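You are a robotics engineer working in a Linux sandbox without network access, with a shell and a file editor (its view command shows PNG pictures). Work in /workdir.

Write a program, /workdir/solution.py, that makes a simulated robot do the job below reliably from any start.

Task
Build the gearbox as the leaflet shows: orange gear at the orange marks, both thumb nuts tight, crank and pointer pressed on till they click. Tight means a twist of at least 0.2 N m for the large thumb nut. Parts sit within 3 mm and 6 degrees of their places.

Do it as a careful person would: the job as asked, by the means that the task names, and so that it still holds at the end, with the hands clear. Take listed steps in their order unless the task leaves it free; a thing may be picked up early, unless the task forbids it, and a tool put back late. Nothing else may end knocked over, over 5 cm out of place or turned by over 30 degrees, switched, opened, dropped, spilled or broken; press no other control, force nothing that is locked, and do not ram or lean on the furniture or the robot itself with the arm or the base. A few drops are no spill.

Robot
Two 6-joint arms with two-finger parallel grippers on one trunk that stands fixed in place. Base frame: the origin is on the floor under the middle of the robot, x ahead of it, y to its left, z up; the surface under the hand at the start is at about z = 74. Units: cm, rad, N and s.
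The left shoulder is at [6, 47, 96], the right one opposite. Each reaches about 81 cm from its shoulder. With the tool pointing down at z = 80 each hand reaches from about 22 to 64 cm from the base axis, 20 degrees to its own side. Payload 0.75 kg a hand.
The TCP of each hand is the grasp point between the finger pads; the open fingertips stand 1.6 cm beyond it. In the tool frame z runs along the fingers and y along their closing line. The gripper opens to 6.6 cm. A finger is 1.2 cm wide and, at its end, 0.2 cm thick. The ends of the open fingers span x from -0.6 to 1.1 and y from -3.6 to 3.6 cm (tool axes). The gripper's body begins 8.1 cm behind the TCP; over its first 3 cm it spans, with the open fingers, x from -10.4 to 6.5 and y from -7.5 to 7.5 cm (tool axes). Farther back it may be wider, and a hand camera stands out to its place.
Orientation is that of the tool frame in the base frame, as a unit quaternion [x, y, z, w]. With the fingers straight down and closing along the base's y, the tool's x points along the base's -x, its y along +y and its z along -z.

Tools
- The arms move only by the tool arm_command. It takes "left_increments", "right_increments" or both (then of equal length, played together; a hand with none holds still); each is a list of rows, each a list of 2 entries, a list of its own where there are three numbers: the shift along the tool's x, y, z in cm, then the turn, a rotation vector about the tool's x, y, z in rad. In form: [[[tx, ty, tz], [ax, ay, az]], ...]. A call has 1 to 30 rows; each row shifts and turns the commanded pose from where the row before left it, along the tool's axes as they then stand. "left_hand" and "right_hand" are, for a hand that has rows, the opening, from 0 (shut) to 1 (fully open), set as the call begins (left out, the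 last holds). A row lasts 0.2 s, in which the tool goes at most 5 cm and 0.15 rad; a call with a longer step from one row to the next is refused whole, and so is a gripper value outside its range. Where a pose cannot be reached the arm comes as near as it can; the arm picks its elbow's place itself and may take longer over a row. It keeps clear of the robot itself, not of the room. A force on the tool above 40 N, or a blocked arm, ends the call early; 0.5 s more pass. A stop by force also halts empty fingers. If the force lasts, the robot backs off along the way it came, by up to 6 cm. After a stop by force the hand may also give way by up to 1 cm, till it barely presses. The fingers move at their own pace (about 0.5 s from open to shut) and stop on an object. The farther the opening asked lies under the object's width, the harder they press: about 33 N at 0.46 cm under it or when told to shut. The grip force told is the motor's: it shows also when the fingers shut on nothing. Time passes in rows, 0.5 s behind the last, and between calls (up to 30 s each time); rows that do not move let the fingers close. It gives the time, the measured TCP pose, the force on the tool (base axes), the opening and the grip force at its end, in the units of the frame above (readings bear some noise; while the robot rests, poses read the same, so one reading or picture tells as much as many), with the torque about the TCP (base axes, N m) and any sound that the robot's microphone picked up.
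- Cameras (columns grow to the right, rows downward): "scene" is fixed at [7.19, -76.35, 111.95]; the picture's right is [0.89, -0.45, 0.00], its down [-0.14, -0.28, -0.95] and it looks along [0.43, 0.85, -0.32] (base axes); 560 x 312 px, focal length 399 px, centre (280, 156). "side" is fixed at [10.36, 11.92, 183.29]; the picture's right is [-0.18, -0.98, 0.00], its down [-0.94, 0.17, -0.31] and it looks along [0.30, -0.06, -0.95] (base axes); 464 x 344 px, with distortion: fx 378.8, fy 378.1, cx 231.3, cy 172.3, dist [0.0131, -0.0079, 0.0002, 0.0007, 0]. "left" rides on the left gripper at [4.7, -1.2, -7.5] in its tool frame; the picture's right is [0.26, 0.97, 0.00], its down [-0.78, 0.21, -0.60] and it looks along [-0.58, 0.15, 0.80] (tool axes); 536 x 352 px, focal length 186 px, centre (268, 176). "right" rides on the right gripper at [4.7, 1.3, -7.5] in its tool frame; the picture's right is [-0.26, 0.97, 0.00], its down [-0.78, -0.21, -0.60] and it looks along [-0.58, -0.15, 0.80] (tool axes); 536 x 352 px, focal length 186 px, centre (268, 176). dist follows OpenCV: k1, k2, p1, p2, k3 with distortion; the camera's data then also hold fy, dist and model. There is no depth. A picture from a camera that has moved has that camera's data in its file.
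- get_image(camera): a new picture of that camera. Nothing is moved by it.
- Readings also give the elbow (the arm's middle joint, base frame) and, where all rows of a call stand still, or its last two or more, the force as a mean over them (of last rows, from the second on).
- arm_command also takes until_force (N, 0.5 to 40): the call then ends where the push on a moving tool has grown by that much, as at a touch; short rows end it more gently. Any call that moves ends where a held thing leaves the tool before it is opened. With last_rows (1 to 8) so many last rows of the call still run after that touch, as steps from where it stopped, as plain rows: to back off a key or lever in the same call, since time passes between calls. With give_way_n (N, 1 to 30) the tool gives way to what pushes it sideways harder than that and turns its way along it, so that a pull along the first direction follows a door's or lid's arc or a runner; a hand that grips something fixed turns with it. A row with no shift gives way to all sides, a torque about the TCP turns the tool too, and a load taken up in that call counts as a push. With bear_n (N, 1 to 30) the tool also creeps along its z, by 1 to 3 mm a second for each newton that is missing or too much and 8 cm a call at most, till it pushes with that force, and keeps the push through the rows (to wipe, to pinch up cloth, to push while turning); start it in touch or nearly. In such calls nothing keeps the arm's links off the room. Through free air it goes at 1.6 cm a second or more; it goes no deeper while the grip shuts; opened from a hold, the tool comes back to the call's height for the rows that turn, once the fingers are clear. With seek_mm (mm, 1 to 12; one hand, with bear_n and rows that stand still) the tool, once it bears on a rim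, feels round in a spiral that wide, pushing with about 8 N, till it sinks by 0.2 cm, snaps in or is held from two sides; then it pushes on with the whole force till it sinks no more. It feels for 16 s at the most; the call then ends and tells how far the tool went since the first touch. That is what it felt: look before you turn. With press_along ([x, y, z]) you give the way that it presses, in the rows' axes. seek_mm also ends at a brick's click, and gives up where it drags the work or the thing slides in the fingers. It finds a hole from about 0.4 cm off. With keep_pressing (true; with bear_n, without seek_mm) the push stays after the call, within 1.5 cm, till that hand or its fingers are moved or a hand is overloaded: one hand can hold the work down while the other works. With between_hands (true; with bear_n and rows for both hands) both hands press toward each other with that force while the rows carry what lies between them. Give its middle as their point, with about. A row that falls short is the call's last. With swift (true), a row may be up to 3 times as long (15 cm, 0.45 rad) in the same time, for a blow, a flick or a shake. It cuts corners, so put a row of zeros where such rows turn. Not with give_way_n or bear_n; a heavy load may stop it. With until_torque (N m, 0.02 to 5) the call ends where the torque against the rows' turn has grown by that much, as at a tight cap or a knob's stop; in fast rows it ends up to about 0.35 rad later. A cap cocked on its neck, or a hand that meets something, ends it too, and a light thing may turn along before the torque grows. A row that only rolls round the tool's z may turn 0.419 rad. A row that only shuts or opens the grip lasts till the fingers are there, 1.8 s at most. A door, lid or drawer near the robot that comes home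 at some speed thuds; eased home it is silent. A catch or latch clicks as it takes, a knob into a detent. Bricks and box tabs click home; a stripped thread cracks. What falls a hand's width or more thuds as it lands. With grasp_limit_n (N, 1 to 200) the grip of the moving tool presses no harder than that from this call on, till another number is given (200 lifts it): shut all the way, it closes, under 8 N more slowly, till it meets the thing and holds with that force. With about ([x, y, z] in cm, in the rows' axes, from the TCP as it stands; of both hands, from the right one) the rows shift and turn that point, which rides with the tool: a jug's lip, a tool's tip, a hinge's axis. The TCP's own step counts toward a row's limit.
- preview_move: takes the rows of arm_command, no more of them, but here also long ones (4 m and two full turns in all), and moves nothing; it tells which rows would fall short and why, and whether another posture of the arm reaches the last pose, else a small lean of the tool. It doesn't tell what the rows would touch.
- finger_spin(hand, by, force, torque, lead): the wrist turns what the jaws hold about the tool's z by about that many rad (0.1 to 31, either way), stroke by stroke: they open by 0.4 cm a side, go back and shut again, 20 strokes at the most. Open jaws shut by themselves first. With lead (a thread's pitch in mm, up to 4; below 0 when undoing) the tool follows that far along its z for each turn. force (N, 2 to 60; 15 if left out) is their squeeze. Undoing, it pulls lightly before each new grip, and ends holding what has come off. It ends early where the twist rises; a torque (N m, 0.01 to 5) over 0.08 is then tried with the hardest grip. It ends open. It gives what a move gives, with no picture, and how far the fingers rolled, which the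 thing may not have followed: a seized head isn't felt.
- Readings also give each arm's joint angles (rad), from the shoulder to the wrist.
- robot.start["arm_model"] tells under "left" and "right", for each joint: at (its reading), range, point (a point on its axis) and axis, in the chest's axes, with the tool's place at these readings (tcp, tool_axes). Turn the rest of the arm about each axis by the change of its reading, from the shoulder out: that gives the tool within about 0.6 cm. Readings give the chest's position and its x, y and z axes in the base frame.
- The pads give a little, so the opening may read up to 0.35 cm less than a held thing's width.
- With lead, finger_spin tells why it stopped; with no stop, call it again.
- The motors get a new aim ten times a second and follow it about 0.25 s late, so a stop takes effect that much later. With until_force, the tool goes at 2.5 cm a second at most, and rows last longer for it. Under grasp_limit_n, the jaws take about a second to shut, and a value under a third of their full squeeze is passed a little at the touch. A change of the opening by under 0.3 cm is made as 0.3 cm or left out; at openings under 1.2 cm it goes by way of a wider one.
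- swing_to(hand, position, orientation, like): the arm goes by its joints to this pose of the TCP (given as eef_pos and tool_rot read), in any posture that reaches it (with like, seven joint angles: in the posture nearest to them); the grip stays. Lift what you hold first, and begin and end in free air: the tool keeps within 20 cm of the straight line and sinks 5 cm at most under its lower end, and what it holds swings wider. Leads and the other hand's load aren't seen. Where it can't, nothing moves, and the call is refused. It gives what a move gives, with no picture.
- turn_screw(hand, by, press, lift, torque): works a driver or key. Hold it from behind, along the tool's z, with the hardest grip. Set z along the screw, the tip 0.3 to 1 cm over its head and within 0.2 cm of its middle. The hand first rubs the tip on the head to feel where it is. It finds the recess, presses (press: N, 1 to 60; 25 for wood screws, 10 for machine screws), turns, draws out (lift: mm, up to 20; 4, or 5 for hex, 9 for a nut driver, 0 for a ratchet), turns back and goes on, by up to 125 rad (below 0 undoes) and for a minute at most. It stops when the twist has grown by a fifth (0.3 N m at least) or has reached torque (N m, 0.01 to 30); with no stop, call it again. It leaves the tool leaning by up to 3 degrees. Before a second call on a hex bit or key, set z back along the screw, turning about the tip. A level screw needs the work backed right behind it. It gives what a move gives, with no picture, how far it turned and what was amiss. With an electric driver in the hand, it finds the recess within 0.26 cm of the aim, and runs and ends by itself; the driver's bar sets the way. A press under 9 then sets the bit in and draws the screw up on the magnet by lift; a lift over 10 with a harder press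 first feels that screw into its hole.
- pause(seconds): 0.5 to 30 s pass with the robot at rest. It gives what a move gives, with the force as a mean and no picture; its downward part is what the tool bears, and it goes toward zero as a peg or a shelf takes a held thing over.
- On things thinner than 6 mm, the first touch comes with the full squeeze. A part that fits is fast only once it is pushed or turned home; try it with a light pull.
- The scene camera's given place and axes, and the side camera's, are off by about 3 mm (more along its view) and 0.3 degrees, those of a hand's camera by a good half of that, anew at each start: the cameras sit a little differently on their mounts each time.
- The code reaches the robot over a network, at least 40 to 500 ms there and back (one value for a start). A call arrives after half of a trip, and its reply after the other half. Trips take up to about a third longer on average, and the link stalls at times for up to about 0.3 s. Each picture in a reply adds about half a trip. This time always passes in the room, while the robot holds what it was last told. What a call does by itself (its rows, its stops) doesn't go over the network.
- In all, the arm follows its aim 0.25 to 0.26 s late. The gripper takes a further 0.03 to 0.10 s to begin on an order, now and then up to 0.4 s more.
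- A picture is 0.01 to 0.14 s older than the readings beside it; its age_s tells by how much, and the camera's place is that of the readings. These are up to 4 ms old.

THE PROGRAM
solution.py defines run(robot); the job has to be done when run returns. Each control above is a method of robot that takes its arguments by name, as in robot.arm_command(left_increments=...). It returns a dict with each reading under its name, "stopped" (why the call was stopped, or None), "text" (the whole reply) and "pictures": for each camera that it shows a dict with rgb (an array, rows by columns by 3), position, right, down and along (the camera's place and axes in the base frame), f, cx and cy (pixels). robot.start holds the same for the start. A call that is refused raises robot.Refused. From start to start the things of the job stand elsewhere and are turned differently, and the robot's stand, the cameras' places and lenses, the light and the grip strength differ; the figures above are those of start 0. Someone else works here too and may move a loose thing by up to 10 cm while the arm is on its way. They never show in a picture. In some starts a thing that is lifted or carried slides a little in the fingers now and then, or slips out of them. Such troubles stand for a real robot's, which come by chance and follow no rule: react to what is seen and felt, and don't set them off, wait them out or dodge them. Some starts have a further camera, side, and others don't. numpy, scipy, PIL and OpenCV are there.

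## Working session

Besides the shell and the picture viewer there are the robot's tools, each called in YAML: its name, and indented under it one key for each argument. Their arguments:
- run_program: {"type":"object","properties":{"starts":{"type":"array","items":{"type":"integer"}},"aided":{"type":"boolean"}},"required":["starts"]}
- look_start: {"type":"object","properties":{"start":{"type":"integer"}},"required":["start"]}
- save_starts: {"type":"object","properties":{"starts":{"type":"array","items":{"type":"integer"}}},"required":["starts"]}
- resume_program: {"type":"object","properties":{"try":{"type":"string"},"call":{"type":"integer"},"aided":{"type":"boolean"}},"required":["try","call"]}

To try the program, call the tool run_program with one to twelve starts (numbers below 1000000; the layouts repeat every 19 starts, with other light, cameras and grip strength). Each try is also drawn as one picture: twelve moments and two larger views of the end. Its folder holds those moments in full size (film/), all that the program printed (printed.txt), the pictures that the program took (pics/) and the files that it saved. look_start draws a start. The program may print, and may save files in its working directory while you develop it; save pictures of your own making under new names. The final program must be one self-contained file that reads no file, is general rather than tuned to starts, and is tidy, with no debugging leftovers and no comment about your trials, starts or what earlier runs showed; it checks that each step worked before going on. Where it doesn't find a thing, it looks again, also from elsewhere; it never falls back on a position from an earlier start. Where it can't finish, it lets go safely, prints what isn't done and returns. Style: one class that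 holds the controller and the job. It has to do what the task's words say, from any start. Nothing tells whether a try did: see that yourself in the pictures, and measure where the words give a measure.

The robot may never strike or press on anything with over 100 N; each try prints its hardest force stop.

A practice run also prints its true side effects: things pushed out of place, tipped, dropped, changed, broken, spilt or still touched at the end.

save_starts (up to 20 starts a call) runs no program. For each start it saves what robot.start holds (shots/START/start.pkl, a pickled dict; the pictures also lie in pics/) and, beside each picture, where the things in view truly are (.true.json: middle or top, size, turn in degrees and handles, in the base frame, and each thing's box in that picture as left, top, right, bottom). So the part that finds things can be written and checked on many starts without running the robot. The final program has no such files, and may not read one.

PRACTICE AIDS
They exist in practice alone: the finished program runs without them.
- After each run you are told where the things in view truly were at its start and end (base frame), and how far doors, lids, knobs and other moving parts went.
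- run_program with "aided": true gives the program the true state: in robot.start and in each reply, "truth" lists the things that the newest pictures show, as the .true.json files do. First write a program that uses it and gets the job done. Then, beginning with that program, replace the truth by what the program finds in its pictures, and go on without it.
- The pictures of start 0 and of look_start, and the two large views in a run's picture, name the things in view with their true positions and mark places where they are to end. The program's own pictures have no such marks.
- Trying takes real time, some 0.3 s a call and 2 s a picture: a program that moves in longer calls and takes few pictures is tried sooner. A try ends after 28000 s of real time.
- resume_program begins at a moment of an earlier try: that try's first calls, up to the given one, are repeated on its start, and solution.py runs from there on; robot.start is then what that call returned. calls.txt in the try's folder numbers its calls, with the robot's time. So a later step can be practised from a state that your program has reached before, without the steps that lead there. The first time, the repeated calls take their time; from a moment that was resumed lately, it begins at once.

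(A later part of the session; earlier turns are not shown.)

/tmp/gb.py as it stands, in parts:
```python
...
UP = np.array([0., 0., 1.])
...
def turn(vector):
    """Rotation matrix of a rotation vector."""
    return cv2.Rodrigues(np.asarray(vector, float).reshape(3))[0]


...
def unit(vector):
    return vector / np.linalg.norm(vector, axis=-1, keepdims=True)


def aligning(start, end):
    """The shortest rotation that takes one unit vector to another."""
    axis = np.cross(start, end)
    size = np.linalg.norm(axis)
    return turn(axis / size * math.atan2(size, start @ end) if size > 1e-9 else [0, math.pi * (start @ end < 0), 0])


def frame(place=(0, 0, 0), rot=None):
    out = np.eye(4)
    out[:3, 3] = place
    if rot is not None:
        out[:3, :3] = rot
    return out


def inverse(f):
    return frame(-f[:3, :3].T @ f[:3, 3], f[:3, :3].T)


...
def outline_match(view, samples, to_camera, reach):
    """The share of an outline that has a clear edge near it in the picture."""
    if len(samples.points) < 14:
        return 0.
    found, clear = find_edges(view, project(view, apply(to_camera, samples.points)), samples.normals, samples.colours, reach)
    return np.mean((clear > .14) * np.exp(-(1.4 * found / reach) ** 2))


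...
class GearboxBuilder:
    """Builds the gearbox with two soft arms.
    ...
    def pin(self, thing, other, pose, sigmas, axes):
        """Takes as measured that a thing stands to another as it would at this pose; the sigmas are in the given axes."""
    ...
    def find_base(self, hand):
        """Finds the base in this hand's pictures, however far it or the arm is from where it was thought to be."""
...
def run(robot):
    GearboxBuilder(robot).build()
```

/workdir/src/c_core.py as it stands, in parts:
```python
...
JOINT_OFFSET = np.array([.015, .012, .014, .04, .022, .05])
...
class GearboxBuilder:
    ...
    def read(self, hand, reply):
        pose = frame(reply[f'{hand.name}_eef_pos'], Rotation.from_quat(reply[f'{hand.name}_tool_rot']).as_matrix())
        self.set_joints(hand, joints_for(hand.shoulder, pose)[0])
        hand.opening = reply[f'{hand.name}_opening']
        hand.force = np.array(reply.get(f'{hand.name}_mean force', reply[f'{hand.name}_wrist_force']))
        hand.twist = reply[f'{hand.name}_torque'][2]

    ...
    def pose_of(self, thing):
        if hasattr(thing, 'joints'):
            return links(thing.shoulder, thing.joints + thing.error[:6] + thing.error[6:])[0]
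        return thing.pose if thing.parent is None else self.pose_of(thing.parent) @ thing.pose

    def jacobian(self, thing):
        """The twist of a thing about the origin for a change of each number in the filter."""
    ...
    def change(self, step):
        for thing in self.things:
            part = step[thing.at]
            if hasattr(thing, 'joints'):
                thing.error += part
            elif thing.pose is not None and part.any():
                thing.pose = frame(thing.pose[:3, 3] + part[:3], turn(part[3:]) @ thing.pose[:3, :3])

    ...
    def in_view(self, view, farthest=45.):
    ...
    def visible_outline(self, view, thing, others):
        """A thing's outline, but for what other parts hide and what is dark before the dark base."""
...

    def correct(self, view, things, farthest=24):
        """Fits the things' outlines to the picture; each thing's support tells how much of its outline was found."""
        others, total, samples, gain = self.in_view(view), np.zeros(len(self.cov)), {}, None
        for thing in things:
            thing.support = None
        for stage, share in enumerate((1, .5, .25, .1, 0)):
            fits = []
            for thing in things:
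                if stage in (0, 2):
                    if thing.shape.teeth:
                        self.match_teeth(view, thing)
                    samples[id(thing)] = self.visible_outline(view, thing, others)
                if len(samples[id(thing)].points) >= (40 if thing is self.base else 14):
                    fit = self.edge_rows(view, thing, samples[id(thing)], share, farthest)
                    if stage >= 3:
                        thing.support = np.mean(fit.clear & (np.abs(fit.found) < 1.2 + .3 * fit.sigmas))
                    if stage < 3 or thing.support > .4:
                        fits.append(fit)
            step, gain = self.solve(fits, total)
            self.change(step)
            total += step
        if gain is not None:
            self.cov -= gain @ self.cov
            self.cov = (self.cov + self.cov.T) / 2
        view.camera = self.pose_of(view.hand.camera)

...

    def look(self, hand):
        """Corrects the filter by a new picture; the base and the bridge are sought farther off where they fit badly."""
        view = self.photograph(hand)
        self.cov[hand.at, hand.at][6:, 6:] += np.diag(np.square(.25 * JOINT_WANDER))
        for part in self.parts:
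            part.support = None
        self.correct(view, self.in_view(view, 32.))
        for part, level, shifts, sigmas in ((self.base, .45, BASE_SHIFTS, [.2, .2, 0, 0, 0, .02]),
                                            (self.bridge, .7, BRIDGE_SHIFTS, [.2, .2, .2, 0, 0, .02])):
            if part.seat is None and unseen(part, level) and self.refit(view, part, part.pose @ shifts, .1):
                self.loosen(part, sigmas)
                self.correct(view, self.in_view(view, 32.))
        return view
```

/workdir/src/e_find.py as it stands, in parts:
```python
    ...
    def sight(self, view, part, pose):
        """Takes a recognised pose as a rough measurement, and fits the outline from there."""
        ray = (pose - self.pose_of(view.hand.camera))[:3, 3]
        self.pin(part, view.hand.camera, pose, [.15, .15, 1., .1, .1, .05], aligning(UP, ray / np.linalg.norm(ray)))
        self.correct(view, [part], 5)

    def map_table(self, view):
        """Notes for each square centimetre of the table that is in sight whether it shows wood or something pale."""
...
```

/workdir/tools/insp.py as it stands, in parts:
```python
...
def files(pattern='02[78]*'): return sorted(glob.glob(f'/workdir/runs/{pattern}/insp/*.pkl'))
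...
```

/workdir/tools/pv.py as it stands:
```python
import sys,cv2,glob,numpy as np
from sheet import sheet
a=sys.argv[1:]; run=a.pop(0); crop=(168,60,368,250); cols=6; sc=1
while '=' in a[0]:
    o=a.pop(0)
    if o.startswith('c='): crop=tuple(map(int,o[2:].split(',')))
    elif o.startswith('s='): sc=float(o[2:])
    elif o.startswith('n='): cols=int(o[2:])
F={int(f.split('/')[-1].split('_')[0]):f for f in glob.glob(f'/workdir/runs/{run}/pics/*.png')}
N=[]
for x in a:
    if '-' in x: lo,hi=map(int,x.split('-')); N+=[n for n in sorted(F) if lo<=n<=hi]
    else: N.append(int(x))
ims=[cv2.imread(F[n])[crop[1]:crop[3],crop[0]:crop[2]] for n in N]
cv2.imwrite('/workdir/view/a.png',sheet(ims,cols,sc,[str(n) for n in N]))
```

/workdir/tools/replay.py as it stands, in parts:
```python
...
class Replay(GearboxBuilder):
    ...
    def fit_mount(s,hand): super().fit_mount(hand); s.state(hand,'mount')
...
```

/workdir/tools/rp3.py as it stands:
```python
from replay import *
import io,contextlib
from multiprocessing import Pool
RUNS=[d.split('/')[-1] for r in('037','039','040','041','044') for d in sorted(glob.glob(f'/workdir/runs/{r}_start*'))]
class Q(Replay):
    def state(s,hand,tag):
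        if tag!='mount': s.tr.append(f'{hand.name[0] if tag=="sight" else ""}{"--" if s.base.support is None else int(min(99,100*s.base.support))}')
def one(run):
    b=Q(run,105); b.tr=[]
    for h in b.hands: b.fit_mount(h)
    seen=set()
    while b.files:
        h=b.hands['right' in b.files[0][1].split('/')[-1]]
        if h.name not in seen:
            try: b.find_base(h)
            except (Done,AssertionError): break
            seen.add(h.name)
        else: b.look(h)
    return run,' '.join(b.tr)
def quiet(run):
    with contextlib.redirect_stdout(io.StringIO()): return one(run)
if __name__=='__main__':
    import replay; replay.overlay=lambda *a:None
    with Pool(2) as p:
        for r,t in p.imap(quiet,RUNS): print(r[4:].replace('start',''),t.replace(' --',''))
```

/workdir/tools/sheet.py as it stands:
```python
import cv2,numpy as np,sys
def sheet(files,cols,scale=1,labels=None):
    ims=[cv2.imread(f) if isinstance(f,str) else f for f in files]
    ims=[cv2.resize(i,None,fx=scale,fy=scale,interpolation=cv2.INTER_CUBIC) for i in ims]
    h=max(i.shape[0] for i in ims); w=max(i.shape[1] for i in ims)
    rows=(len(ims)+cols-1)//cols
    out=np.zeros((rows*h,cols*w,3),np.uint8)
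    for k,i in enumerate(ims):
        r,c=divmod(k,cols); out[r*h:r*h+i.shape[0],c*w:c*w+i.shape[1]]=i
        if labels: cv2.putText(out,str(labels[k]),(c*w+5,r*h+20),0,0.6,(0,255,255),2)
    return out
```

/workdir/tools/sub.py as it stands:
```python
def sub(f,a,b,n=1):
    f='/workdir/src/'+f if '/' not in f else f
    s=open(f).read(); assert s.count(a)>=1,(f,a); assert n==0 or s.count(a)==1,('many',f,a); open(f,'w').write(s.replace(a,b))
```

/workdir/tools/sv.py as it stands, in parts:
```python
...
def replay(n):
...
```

```bash
cd /workdir/tools; python - <<'E'
from sub import sub
sub('c_core.py','''    def correct(self, view, things, farthest=24):
        """Fits the things' outlines to the picture; each thing's support tells how much of its outline was found."""
        others, total, samples, gain = self.in_view(view), np.zeros(len(self.cov)), {}, None
''','''    def correct(self, view, things, farthest=24, least=.4, start=0.):
        """Fits the things' outlines to the picture, from a first step of the filter on.

        Each thing's support tells how much of its outline was found; with less than the least its fit doesn't count.
        """
        others, total, samples, gain = self.in_view(view), np.zeros(len(self.cov)) + start, {}, None
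        self.change(total)
''')
sub('c_core.py','if stage < 3 or thing.support > .4:','if stage < 3 or thing.support > least:')
sub('c_core.py','''    def look(self, hand):
        """Corrects the filter by a new picture; the base and the bridge are sought farther off where they fit badly."""
''','''    def likeliest_step(self, view, thing):
        """Of many steps that the filter allows, the one that brings a thing's outline nearest to the picture's edges."""
        samples, pose = self.visible_outline(view, thing, [thing]), self.pose_of(thing)
        steps = np.random.default_rng(0).multivariate_normal(np.zeros(len(self.cov)), self.cov, 800, check_valid='ignore')
        steps *= np.linspace(0, 2, len(steps))[:, None] ** .5
        twists = steps @ (self.jacobian(thing) - self.jacobian(view.hand.camera)).T
        return steps[np.argmax([outline_match(view, samples, inverse(view.camera) @ frame(twist[:3], turn(twist[3:])) @ pose, 10)
                                for twist in twists])]

    def look(self, hand):
        """Corrects the filter by a new picture.

        The base is sought widely while the arm's errors are little known, and so are it and the bridge where they fit badly.
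        """
''')
sub('c_core.py','''            part.support = None
        self.correct(view, self.in_view(view, 32.))
''','''            part.support = None
        if np.trace(self.cov[hand.at, hand.at]) > .025 ** 2:
            self.correct(view, self.in_view(view, 32.), 12, .72, self.likeliest_step(view, self.base))
            return view
        self.correct(view, self.in_view(view, 32.))
''')
s=open('rp3.py').read()
s=s.replace("class Q(Replay):\n","class Q(Replay):\n    def likeliest_step(s,*a): s.tr.append('*'); return super().likeliest_step(*a)\n")
s=s.replace("return run,' '.join(b.tr)","return run,' '.join(b.tr).replace('* ','*')+'  '+' '.join(str(np.degrees(h.error[[3,5]]).round(1)) for h in b.hands)")
open('rp3.py','w').write(s)
E
time python rp3.py
```

```text
102 r99 *97 *99 *99 *99 l99 *99 *99 *95 94 99 99 99 97 99 95 99 98 99 99  [ 1.3 -0.3] [-3.2 -4.5]
86 r97 *99 *96 *95 *98 l99 *99 *86 *99 *99 98 99 99 99 98 99  [-0.8 -2.3] [-2.  -0.8]
87 r98 *99 *96 *93 *96 *95 *90 95 l99 *97 *99 *98 98 99 98 95 99 93 90 98 93 98  [-0.   0.1] [ 4.7 -3.7]
88 r98 *97 *94 *97 *98 l99 *99 *99 *99 98 99 99 99 91 99 92 99 99 99 99 99 97  [-0.9  0.8] [-4.4 -2.2]
89 r99 *99 *91 *92 *97 l99 *99 *99 *99 99 99 99 98 99 91 99  [ 2.5 -2.3] [0.2 0.6]
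90 r99 *99 *99 *99 *99 l99 *99 *96 *95 *99 99 99 97 99 99 99 96 86  [-1.3  0.1] [ 1.1 -2.2]
91 r99 *99 *98 *99 *99 l99 *99 *99 *96 99 97 99 95 98 99 93 87 97  [0.6 0.5] [-0.   2.9]
92 r89 *98 *98 *96 *99 l97 *99 *89 *96 *99 99 99 99 97 99 98 96 99 99 98  [-0.4  0. ] [-3.   0.6]
93 r99 *99 *99 *97 *99 l99 *99 *99 *94 99 98 99 98 95 99 93 92 98 93 99  [-1.1  1.4] [-3.1 -2.6]
94 r98 *99 *99 *97 *96 l99 *99 *99 *99 99 96 99 99 97 99 92 88 99 99 96 99  [-2.3 -0.4] [2.5 2.2]
95 r97 *99 *99 *99 *99 l89 *99 *86 *99 *99 92 99 99 98 99 98 99 99 97  [-2.3 -1.7] [ 0.8 -0.2]
96 r98 *99 *99 *97 *95 l99 *99 *97 *99 *99 94 99 99 99 95 98 98 99 95  [-1.8  2.8] [ 0.9 -2. ]
104 r99 *99 *95 *97 *99 l99 *99 *99 97 95 99 99 99 95 99 97 94 94 99 97 99 99 95  [-1.6 -2.6] [-0.2 -5.6]
105 r98 *99 *95 *97 *98 l99 *99 *83 *99 *99 99 99 97 99 96 99  [-0.5 -2.4] [-1.9 -0.9]
106 r97 *99 *96 *95 *97 *97 *96 *96 l99 *95 *99 *94 98 99 99 99 99 97 91 97 95 97 98  [-0.  0.] [ 4.6 -3.6]
107 r99 *99 *94 *99 *99 l99 *99 *99 *99 97 98 99 99 92 99 95 94 98 99 99 98 90  [-0.8  0.8] [-4.4 -2.1]
108 r98 *99 *88 *89 *97 l99 *99 *99 *99 99 96 99 98 99 88 99  [ 2.6 -2.3] [0.  0.7]
109 r96 *99 *99 *96 *99 l96 *99 *99 *96 *99 96 99 87 99 95 99 99 85  [-1.3  0.1] [ 1.2 -2.3]
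110 r99 *99 *99 *99 *98 l99 *99 *99 *95 99 97 99 92 95 99 90 99 99 99  [0.5 0.7] [0.  2.8]
111 r99 *99 *99 *97 *96 l98 *99 *87 *99 *99 99 99 99 97 99 93 94 99 99  [-0.4  0.1] [-2.9  0.6]
112 r99 *99 *99 *99 *98 l99 *99 *99 *98 99 95 99 99 92 99 92 94 96 94 99 99  [-1.1  1.5] [-3.1 -2.8]
113 r99 *99 *99 *95 *96 l99 *99 *99 *94 99 98 99 99 92 99 91 97 99 99 95  [-2.3 -0.5] [2.5 2.1]
114 r98 *99 *98 *97 *99 l93 *99 *93 *99 *98 90 99 99 99 99 99 97 94  [-2.2 -1.9] [ 0.8 -0.2]
115 r97 *99 *99 *98 *92 l97 *99 *86 *99 *99 99 99 99 97 89 98 98 99 98  [-1.8  2.8] [ 0.9 -2. ]
116 r99 *98 *99 *98 *99 l99 *99 *99 *92 98 92 99 99 93 99 95 86 89 95 95 88  [1.3 2.6] [2.8 2.5]
117 r99 *99 *99 *92 *97 l94 *98 *96 *90 98 97 99 99 94 89 99 92 99 90 95 92  [2.  1.7] [ 1.2 -0.7]
118 r96 *99 *94 *93 *93 l98 *99 *90 *99 *99 98 99 99 99 95 93 99 97 99 97 99 99 98  [-3.6 -1.9] [ 1.  -1.2]
119 r99 *99 *99 *91 *96 l99 *99 *99 *87 99 97 98 98 90 99 93 99 99 98 97 98 97 91  [-2.8 -1.7] [-2.9 -3.5]
120 r96 *95 *98 *93 *92 l97 *99 *95 *97 99 98 97 99 97 98 91 91 99 98 99  [-3.8 -0.4] [ 1. -1.]
121 r99 *98 *99 *97 *99 l99 *99 *99 *95 99 95 99 93 93 96 99 97 99 99 90  [ 1.3 -0.3] [-3.3 -4.5]
122 r99 *99 *99 *97 *99 l78 *99 *98 *86 99 92 99 98 99 99 99 99 89 99  [ 1.1 -1.4] [ 1.3 -1.3]
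124 r97 *99 *94 *96 *99 l99 *99 *79 *99 *99 98 99 99 99 98 99  [-0.7 -2.3] [-2.  -0.9]
125 r97 *85 *98 *96 *98 *96 *94 95 98 94 96 l97 *96 *99 *98 97 94 93 99 99 91 98 92 99 89 97  [-0.1  0.1] [ 4.5 -3.6]
127 r96 *99 *85 *98 *99 l99 *99 *99 *92 99 98 99 99 99 95 98  [ 2.5 -2.3] [0.2 0.8]
131 r99 *99 *97 *99 *98 l99 *99 *99 *94 99 99 99 99 90 99 93 98 97  [-1.1  1.3] [-3.  -2.6]
132 r99 *99 *98 *99 *98 l99 *99 *99 *99 99 95 99 99 97 99 96 99 99 94 95  [-2.2 -0.6] [2.5 2.2]
133 r98 *99 *99 *99 *99 l87 *99 *92 *99 *99 91 99 99 93 99 99 99 95  [-2.3 -1.7] [ 0.7 -0.1]
134 r95 *99 *99 *98 *93 l91 *99 *99 *99 *99 96 99 99 99 92 97 97 99  [-1.7  2.8] [ 0.9 -2. ]
135 r99 *99 *99 *99 *97 l99 *99 *99 *87 98 94 97 99 90 99 96 91 89 93 97 92  [1.4 2.4] [2.7 2.5]
136 r99 *99 *96 *94 *93 l99 *98 *98 *98 *94 97 99 99 99 90 99 93 99 88 96 92  [1.9 1.9] [ 1.1 -0.7]
137 r96 *99 *94 *94 *93 l99 *99 *86 *99 *99 99 99 99 99 93 99 99 99 99 99 99 99 99  [-3.7 -1.8] [ 0.9 -1.3]
138 r99 *99 *99 *85 *93 l96 *99 *99 *87 97 87 92 99 95 99 89 99 99 99 94 95 94 95  [-2.9 -1.7] [-2.9 -3.7]
139 r17 r99 *99 *99 *94 *97 l80 *99 *87 *99 *99 98 90 99 93 95 92 97 98 98  [-3.9 -0.4] [ 1.3 -1. ]
140 r99 *98 *99 *96 *99 l99 *99 *99 95 92 99 99 94 95 97 99 96 98 99  [ 1.3 -0.3] [-3.4 -4.4]
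141 r99 *99 *99 *98 *99 l99 *99 *98 *89 99 94 89 99 98 99 98 99 86 99  [ 1.3 -1.8] [ 1.3 -1.3]
142 r99 *99 *95 *91 *99 l99 *99 *99 93 97 95 99 99 98 99 98 95 92 99 94 99 99 97  [-1.6 -2.5] [-0.2 -5.5]
143 r92 *99 *98 *98 *98 l99 *99 *80 *98 *99 98 99 99 99 97 99  [-0.6 -2.4] [-2.  -0.9]
144 r90 *99 *98 *89 *96 *97 *86 95 l99 *95 *99 *96 99 99 99 96 99 86 96 85 96 96 94  [ 0.1 -0.3] [ 4.6 -3.8]
200 r84 *99 *94 *93 *98 l99 *99 *79 *99 *99 96 99 99 99 92 99  [-0.5 -2.5] [-1.9 -0.9]
201 r98 *99 *98 *97 *98 *97 96 95 l99 *96 *98 *98 99 98 98 99 99 98 94 96 92 97 95 96 97 94  [0.1 0.1] [ 4.8 -3.7]
202 r99 *99 *94 *95 *99 l99 *99 *99 *96 98 98 97 95 91 99 95 88 93 99 99 94 95 88  [-0.9  1. ] [-4.3 -2.1]
203 r97 *99 *87 *92 *97 l99 *99 *99 *86 99 95 99 92 99 83 98  [ 2.5 -2.3] [0.2 0.7]
204 r94 *99 *99 *99 *99 l95 *99 *88 *94 *99 98 98 97 99 99 99 97 87 97  [-1.3  0.2] [ 1.2 -2.4]
205 r96 *99 *97 *98 *97 l99 *99 *99 *99 99 99 99 99 91 99 92 99 99 99  [0.5 0.8] [-0.1  2.8]
206 r84 *99 *97 *96 *95 l99 *99 *85 *99 *99 99 99 99 93 99 95 94 98 99  [-0.4  0. ] [-3.   0.7]
207 r97 *87 *93 *98 *96 l99 *99 *96 *88 99 99 98 98 87 99 92 96 92 96 99  [-1.2  1.4] [-3.1 -2.7]
208 r99 *99 *99 *92 *96 l99 *99 *99 *97 99 93 99 99 93 99 91 99 99 89 99  [-2.2 -0.6] [2.4 2. ]
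209 r98 *99 *99 *99 *99 l93 *99 *90 *99 *99 93 99 99 94 99 99 99 99 98 99  [-2.3 -1.7] [ 0.7 -0. ]
210 r97 *99 *99 *97 *95 l91 *99 *88 *99 *99 96 99 99 99 95 98 98 99 97  [-1.7  2.8] [ 1.1 -2.1]
211 r99 *99 *99 *98 *99 l99 *99 *99 *90 98 99 99 99 96 99 99 66 89 93 97 92  [1.3 2.5] [2.6 2.5]
real	3m10.203s
user	6m13.058s
sys	0m2.669s
```

```bash
cd /workdir/tools; python - <<'E'
from sub import sub
sub('c_core.py','np.trace(self.cov[hand.at, hand.at]) > .025 ** 2','np.trace(self.cov[hand.at, hand.at][:6, :6]) > .023 ** 2')
E
cat > rp5.py <<'E'
from rp3 import *
import replay; replay.overlay=lambda *a:None
class S(Q):
    def set_joints(s,hand,j): super().set_joints(hand,j+getattr(s,'add',{}).get(hand.name,0))
def go(run,add):
    b=S(run,48); b.tr=[]; b.add=add
    for h in b.hands: b.fit_mount(h)
    seen=set()
    while b.files:
        h=b.hands['right' in b.files[0][1].split('/')[-1]]
        if h.name not in seen:
            try: b.find_base(h)
            except (Done,AssertionError): break
            seen.add(h.name)
        else: b.look(h)
    return b
def two(run):
    with contextlib.redirect_stdout(io.StringIO()):
        a=go(run,{}); rng=np.random.default_rng(int(run.split('start')[1]))
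        new={h.name:rng.normal(size=6)*JOINT_OFFSET*1.4 for h in a.hands}
        b=go(run,{h.name:h.error[:6]-new[h.name] for h in a.hands})
    return run,' '.join(b.tr).replace('* ','*')+'  '+' '.join(f'{np.abs(new[h.name]/JOINT_OFFSET).max():.1f}' for h in b.hands)
if __name__=='__main__':
    with Pool(2) as p:
        for r,t in p.imap(two,RUNS[12:]):
            v=[int(x.strip('*lr')) for x in t.split()[:-2] if '--' not in x]
            if min(v)<76: print(r[4:].replace('start',''),t.replace(' --',''))
E
time python rp5.py
```

```text
105 r28 r61 *48 *14 *20 l42 l39 l26 l43 l36 l62 *-- *-- *--  2.8 3.3
106 r66 *99 *96 *95 *97 *97 *97 95 l99 *95 *99 *95 99 99 98  2.1 2.3
108 r62 *99 *88 *98 *97 l99 *99 *99 *99 99 96 98  4.1 3.5
112 r61 *74 *84 *88 *99 l99 *99 *99 *97 99 98 99 99  3.1 3.0
113 r99 *99 *99 *94 *96 l53 l95 *99 *98 *98 99 99  3.4 3.5
125 r57 r63 *83 *87 *77 *89 *93 *92 *93 l55 l15 l9  3.8 2.8multiprocessing.pool.RemoteTraceback: 
"""
Traceback (most recent call last):
  File "/workdir/tools/rp5.py", line 21, in two
    b=go(run,{h.name:h.error[:6]-new[h.name] for h in a.hands})
  File "/workdir/tools/rp5.py", line 12, in go
    try: b.find_base(h)
         ~~~~~~~~~~~^^^
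  File "/tmp/gb.py", line 1347, in find_base
    raise Unfinished('the base was not found')
gb.Unfinished: the base was not found
"""

The above exception was the direct cause of the following exception:

Traceback (most recent call last):
  File "/workdir/tools/rp5.py", line 25, in <module>
    for r,t in p.imap(two,RUNS[12:]):
               ~~~~~~^^^^^^^^^^^^^^^
gb.Unfinished: the base was not found

real	2m46.090s
user	5m27.374s
sys	0m0.811s
```

```bash
cd /workdir/tools; ls ../runs/044_start203/pics/*.png | sed 's/.*pics.//; s/.png//' | sort -n | tail -110 | tr '\n' ' '
```

```text
834_right 838_right 841_right 843_right 846_right 850_right 852_right 854_right 858_right 861_right 865_right 867_right 869_right 872_right 874_right 876_right 878_right 880_right 882_right 886_left 889_right 891_right 893_right 896_right 900_right 902_right 916_right 920_right 923_right 925_right 928_right 931_right 934_right 937_right 940_right 944_right 948_right 950_right 952_right 954_right 956_right 960_right 963_right 965_right 968_right 971_right 975_right 978_right 981_left 983_left 985_left 987_left 989_left 991_left 993_left 995_left 997_left 1000_right 1002_right 1004_right 1007_right 1009_right 1011_right 1013_right 1015_right 1017_right 1020_left 1022_left 1024_left 1026_left 1028_left 1030_left 1032_left 1034_left 1036_left 1039_right 1041_right 1043_right 1045_right 1047_right 1049_right 1052_right 1054_right 1056_right 1058_left 1060_left 1062_left 1064_left 1068_left 1070_left 1072_left 1074_left 1076_left 1078_left 1080_left 1082_left 1084_left 1086_left 1089_right 1091_right 1094_right 1096_right 1098_right 1100_right 1102_right 1104_right 1108_left 1111_left 1113_left 1115_left 
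```

```bash
cd /workdir/tools; grep -n "self.sight(" ../src/*.py; python - <<'E'
from sub import sub
sub('e_find.py','''        self.correct(view, [part], 5)

    def map_table''','''        self.correct(view, [part], 10, .6, self.likeliest_step(view, part))

    def map_table''')
s=open('rp5.py').read().replace("except (Done,AssertionError)","except (Done,AssertionError,Unfinished)").replace("v=[int(x.strip('*lr'))","v=[int(x.replace('*','').strip('lr'))")
open('rp5.py','w').write(s)
E
time python rp5.py
```

```text
../src/e_find.py:283:                self.sight(view, self.base, found.pose)
105 *r29 *r66 *52 *17 *9 *l34 *l19 *l37 *l19 *l42 *l21  2.8 3.3
106 *r70 *99 *96 *95 *97 *97 *97 95 *l99 *95 *99 *95 99 99 98  2.1 2.3
108 *r61 *99 *90 *99 *97 *l99 *99 *99 *99 99 96 99  4.1 3.5
113 *r99 *99 *99 *94 *96 *l20 *l15 *l42 *l70 *85 *86 *99 99  3.4 3.5
125 *r4 *r15 *r16 *r19 *r16  3.8 2.8
139 *r20 *r23 *r19 *r17  2.1 3.2
142 *r99 *99 *95 *96 *99 *l28 *l18 *l18 *l21 *l24  3.1 1.8
144 *r91 *96 *92 *88 *46 *82 *94 *82 *l99 *95 *99 *96 98 99 99  1.0 2.0
203 *r98 *99 *89 *99 *97 *l18 *l99 *94 *98 *95 99  3.2 2.1
207 *r72 *83 *86 *81 *96 *l95 *99 *96 *86 98 98 99 99  2.2 3.5
208 *r98 *99 *99 *95 *96 *l27 *l65 *41 *13 *84 *95 *93  2.1 2.6
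real	5m24.768s
user	10m34.867s
sys	0m1.168s
```

```bash
cd /workdir/tools; python pv.py 044_start203 c=118,0,418,250 n=5 s=0.85 916-985
```

```text
(no output)
```

View /workdir/view/a.png

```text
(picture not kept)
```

```bash
cd /workdir/tools; cat > rp6.py <<'E'
from rp5 import *
import rp5
V={'old':((.15,.15,1.,.1,.1,.05),5,.4,False),'multi.4':((.15,.15,1.,.1,.1,.05),10,.4,True),'weak':((.3,.3,2.5,.25,.25,.1),12,.4,True),'weak.6':((.3,.3,2.5,.25,.25,.1),16,.6,True),'weak wide':((.3,.3,2.5,.25,.25,.1),20,.4,False)}
def job(a):
    run,name=a; sig,far,least,multi=V[name]
    def sight(s,view,part,pose):
        ray=(pose-s.pose_of(view.hand.camera))[:3,3]
        s.pin(part,view.hand.camera,pose,sig,aligning(UP,unit(ray))); view.camera=s.pose_of(view.hand.camera)
        s.correct(view,[part],far,least,GearboxBuilder.likeliest_step(s,view,part) if multi else 0.); s.state(view.hand,'sight')
    S.sight=sight
    return name,two(run)
if __name__=='__main__':
    R=[r for r in RUNS if int(r.split('start')[1]) in (105,113,125,139,142,207,208)]
    with Pool(2) as p:
        for n,(r,t) in p.imap(job,[(r,n) for n in V for r in R]): print(n,r[4:].replace('start',''),t.replace(' --',''))
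E
time python rp6.py
```

```text
old 105 r28 r61 *48 *14 *20 l42 l39 l26 l43 l36 l62 *-- *-- *--  2.8 3.3
old 113 r99 *99 *99 *94 *96 l53 l95 *99 *98 *98 99 99  3.4 3.5
old 125 r57 r63 *83 *87 *77 *89 *93 *92 *93 l55 l15 l9  3.8 2.8
old 139 r17 r27 r24 r15  2.1 3.2
old 142 r99 *99 *95 *91 *99 l49 l17 l29 l47 l83 *80 *86 *-- *--  3.1 1.8
old 207 r65 *83 *80 *72 *96 l96 *99 *96 *86 99 98 99 98  2.2 3.5
old 208 r98 *99 *99 *95 *96 l58 l74 *96 *98 *91 99 99  2.1 2.6
multi.4 105 r29 r62 *48 *11 *22 l44 l39 l38 l45 l32 l51  2.8 3.3
multi.4 113 r99 *99 *99 *94 *96 l53 l91 *97 *97 *98 99 99  3.4 3.5
multi.4 125 r56 r61 *82 *86 *8 *83 *82 *77 *88 l55 l13 l11  3.8 2.8
multi.4 139 r18 r21 r46 r15  2.1 3.2
multi.4 142 r99 *99 *95 *96 *99 l99 *99 *99 95 97 95 99 99  3.1 1.8
multi.4 207 r72 *83 *86 *82 *96 l99 *99 *96 *86 98 98 99 99  2.2 3.5
multi.4 208 r98 *99 *99 *95 *96 l93 *99 *99 *97 99 94 99 99  2.1 2.6
weak 105 r98 *99 *96 *97 *98 l99 *99 *95 *98 *99 99 99  2.8 3.3
weak 113 r99 *99 *99 *94 *96 l96 *97 *99 *97 99 99 99 99  3.4 3.5
weak 125 r63 *18 *27 *9 *15 *30 *6 *4 *11 *4 *3 l22 l9 l9  3.8 2.8
weak 139 r23 r25 r43 r71 l87 *99 *83 *99 *99 98 90 99  2.1 3.2
weak 142 r99 *99 *95 *96 *99 l99 *99 *99 96 97 95 99 99  3.1 1.8
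weak 207 r91 *82 *93 *99 *96 l99 *99 *97 *86 99 98 99 99  2.2 3.5
weak 208 r99 *99 *99 *95 *96 l99 *99 *99 *97 99 93 99 99  2.1 2.6
weak.6 105 r99 *99 *96 *97 *98 l99 *99 *95 *99 *99 99 99  2.8 3.3
weak.6 113 r99 *99 *99 *94 *96 l96 *97 *99 *97 99 99 99 99  3.4 3.5
weak.6 125 r19 r13 r17 r17 r16  3.8 2.8
weak.6 139 r17 r22 r18 r15  2.1 3.2
weak.6 142 r99 *99 *95 *95 *99 l89 *91 *84 86 91 96 99 97  3.1 1.8
weak.6 207 r87 *81 *94 *99 *96 l99 *99 *97 *86 99 98 99 99  2.2 3.5
weak.6 208 r99 *99 *99 *95 *96 l99 *99 *99 *98 99 93 99 99  2.1 2.6
weak wide 105 r87 *99 *96 *97 *98 l99 *99 *95 *99 *99 99 99  2.8 3.3
weak wide 113 r99 *99 *99 *94 *96 l90 *97 *99 *97 99 99 99 99  3.4 3.5
weak wide 125 r63 *19 *32 *5 *11 *32 *5 *6 *20 *6 *2 l22 l7 l8  3.8 2.8
weak wide 139 r22 r26 r45 r31  2.1 3.2
weak wide 142 r99 *99 *95 *96 *99 l95 *90 *86 87 91 95 99 97  3.1 1.8
weak wide 207 r84 *82 *94 *99 *96 l99 *99 *97 *86 99 98 99 99  2.2 3.5
weak wide 208 r99 *99 *99 *95 *96 l99 *99 *99 *97 99 93 99 99  2.1 2.6
real	3m59.690s
user	7m42.625s
sys	0m0.934s
```

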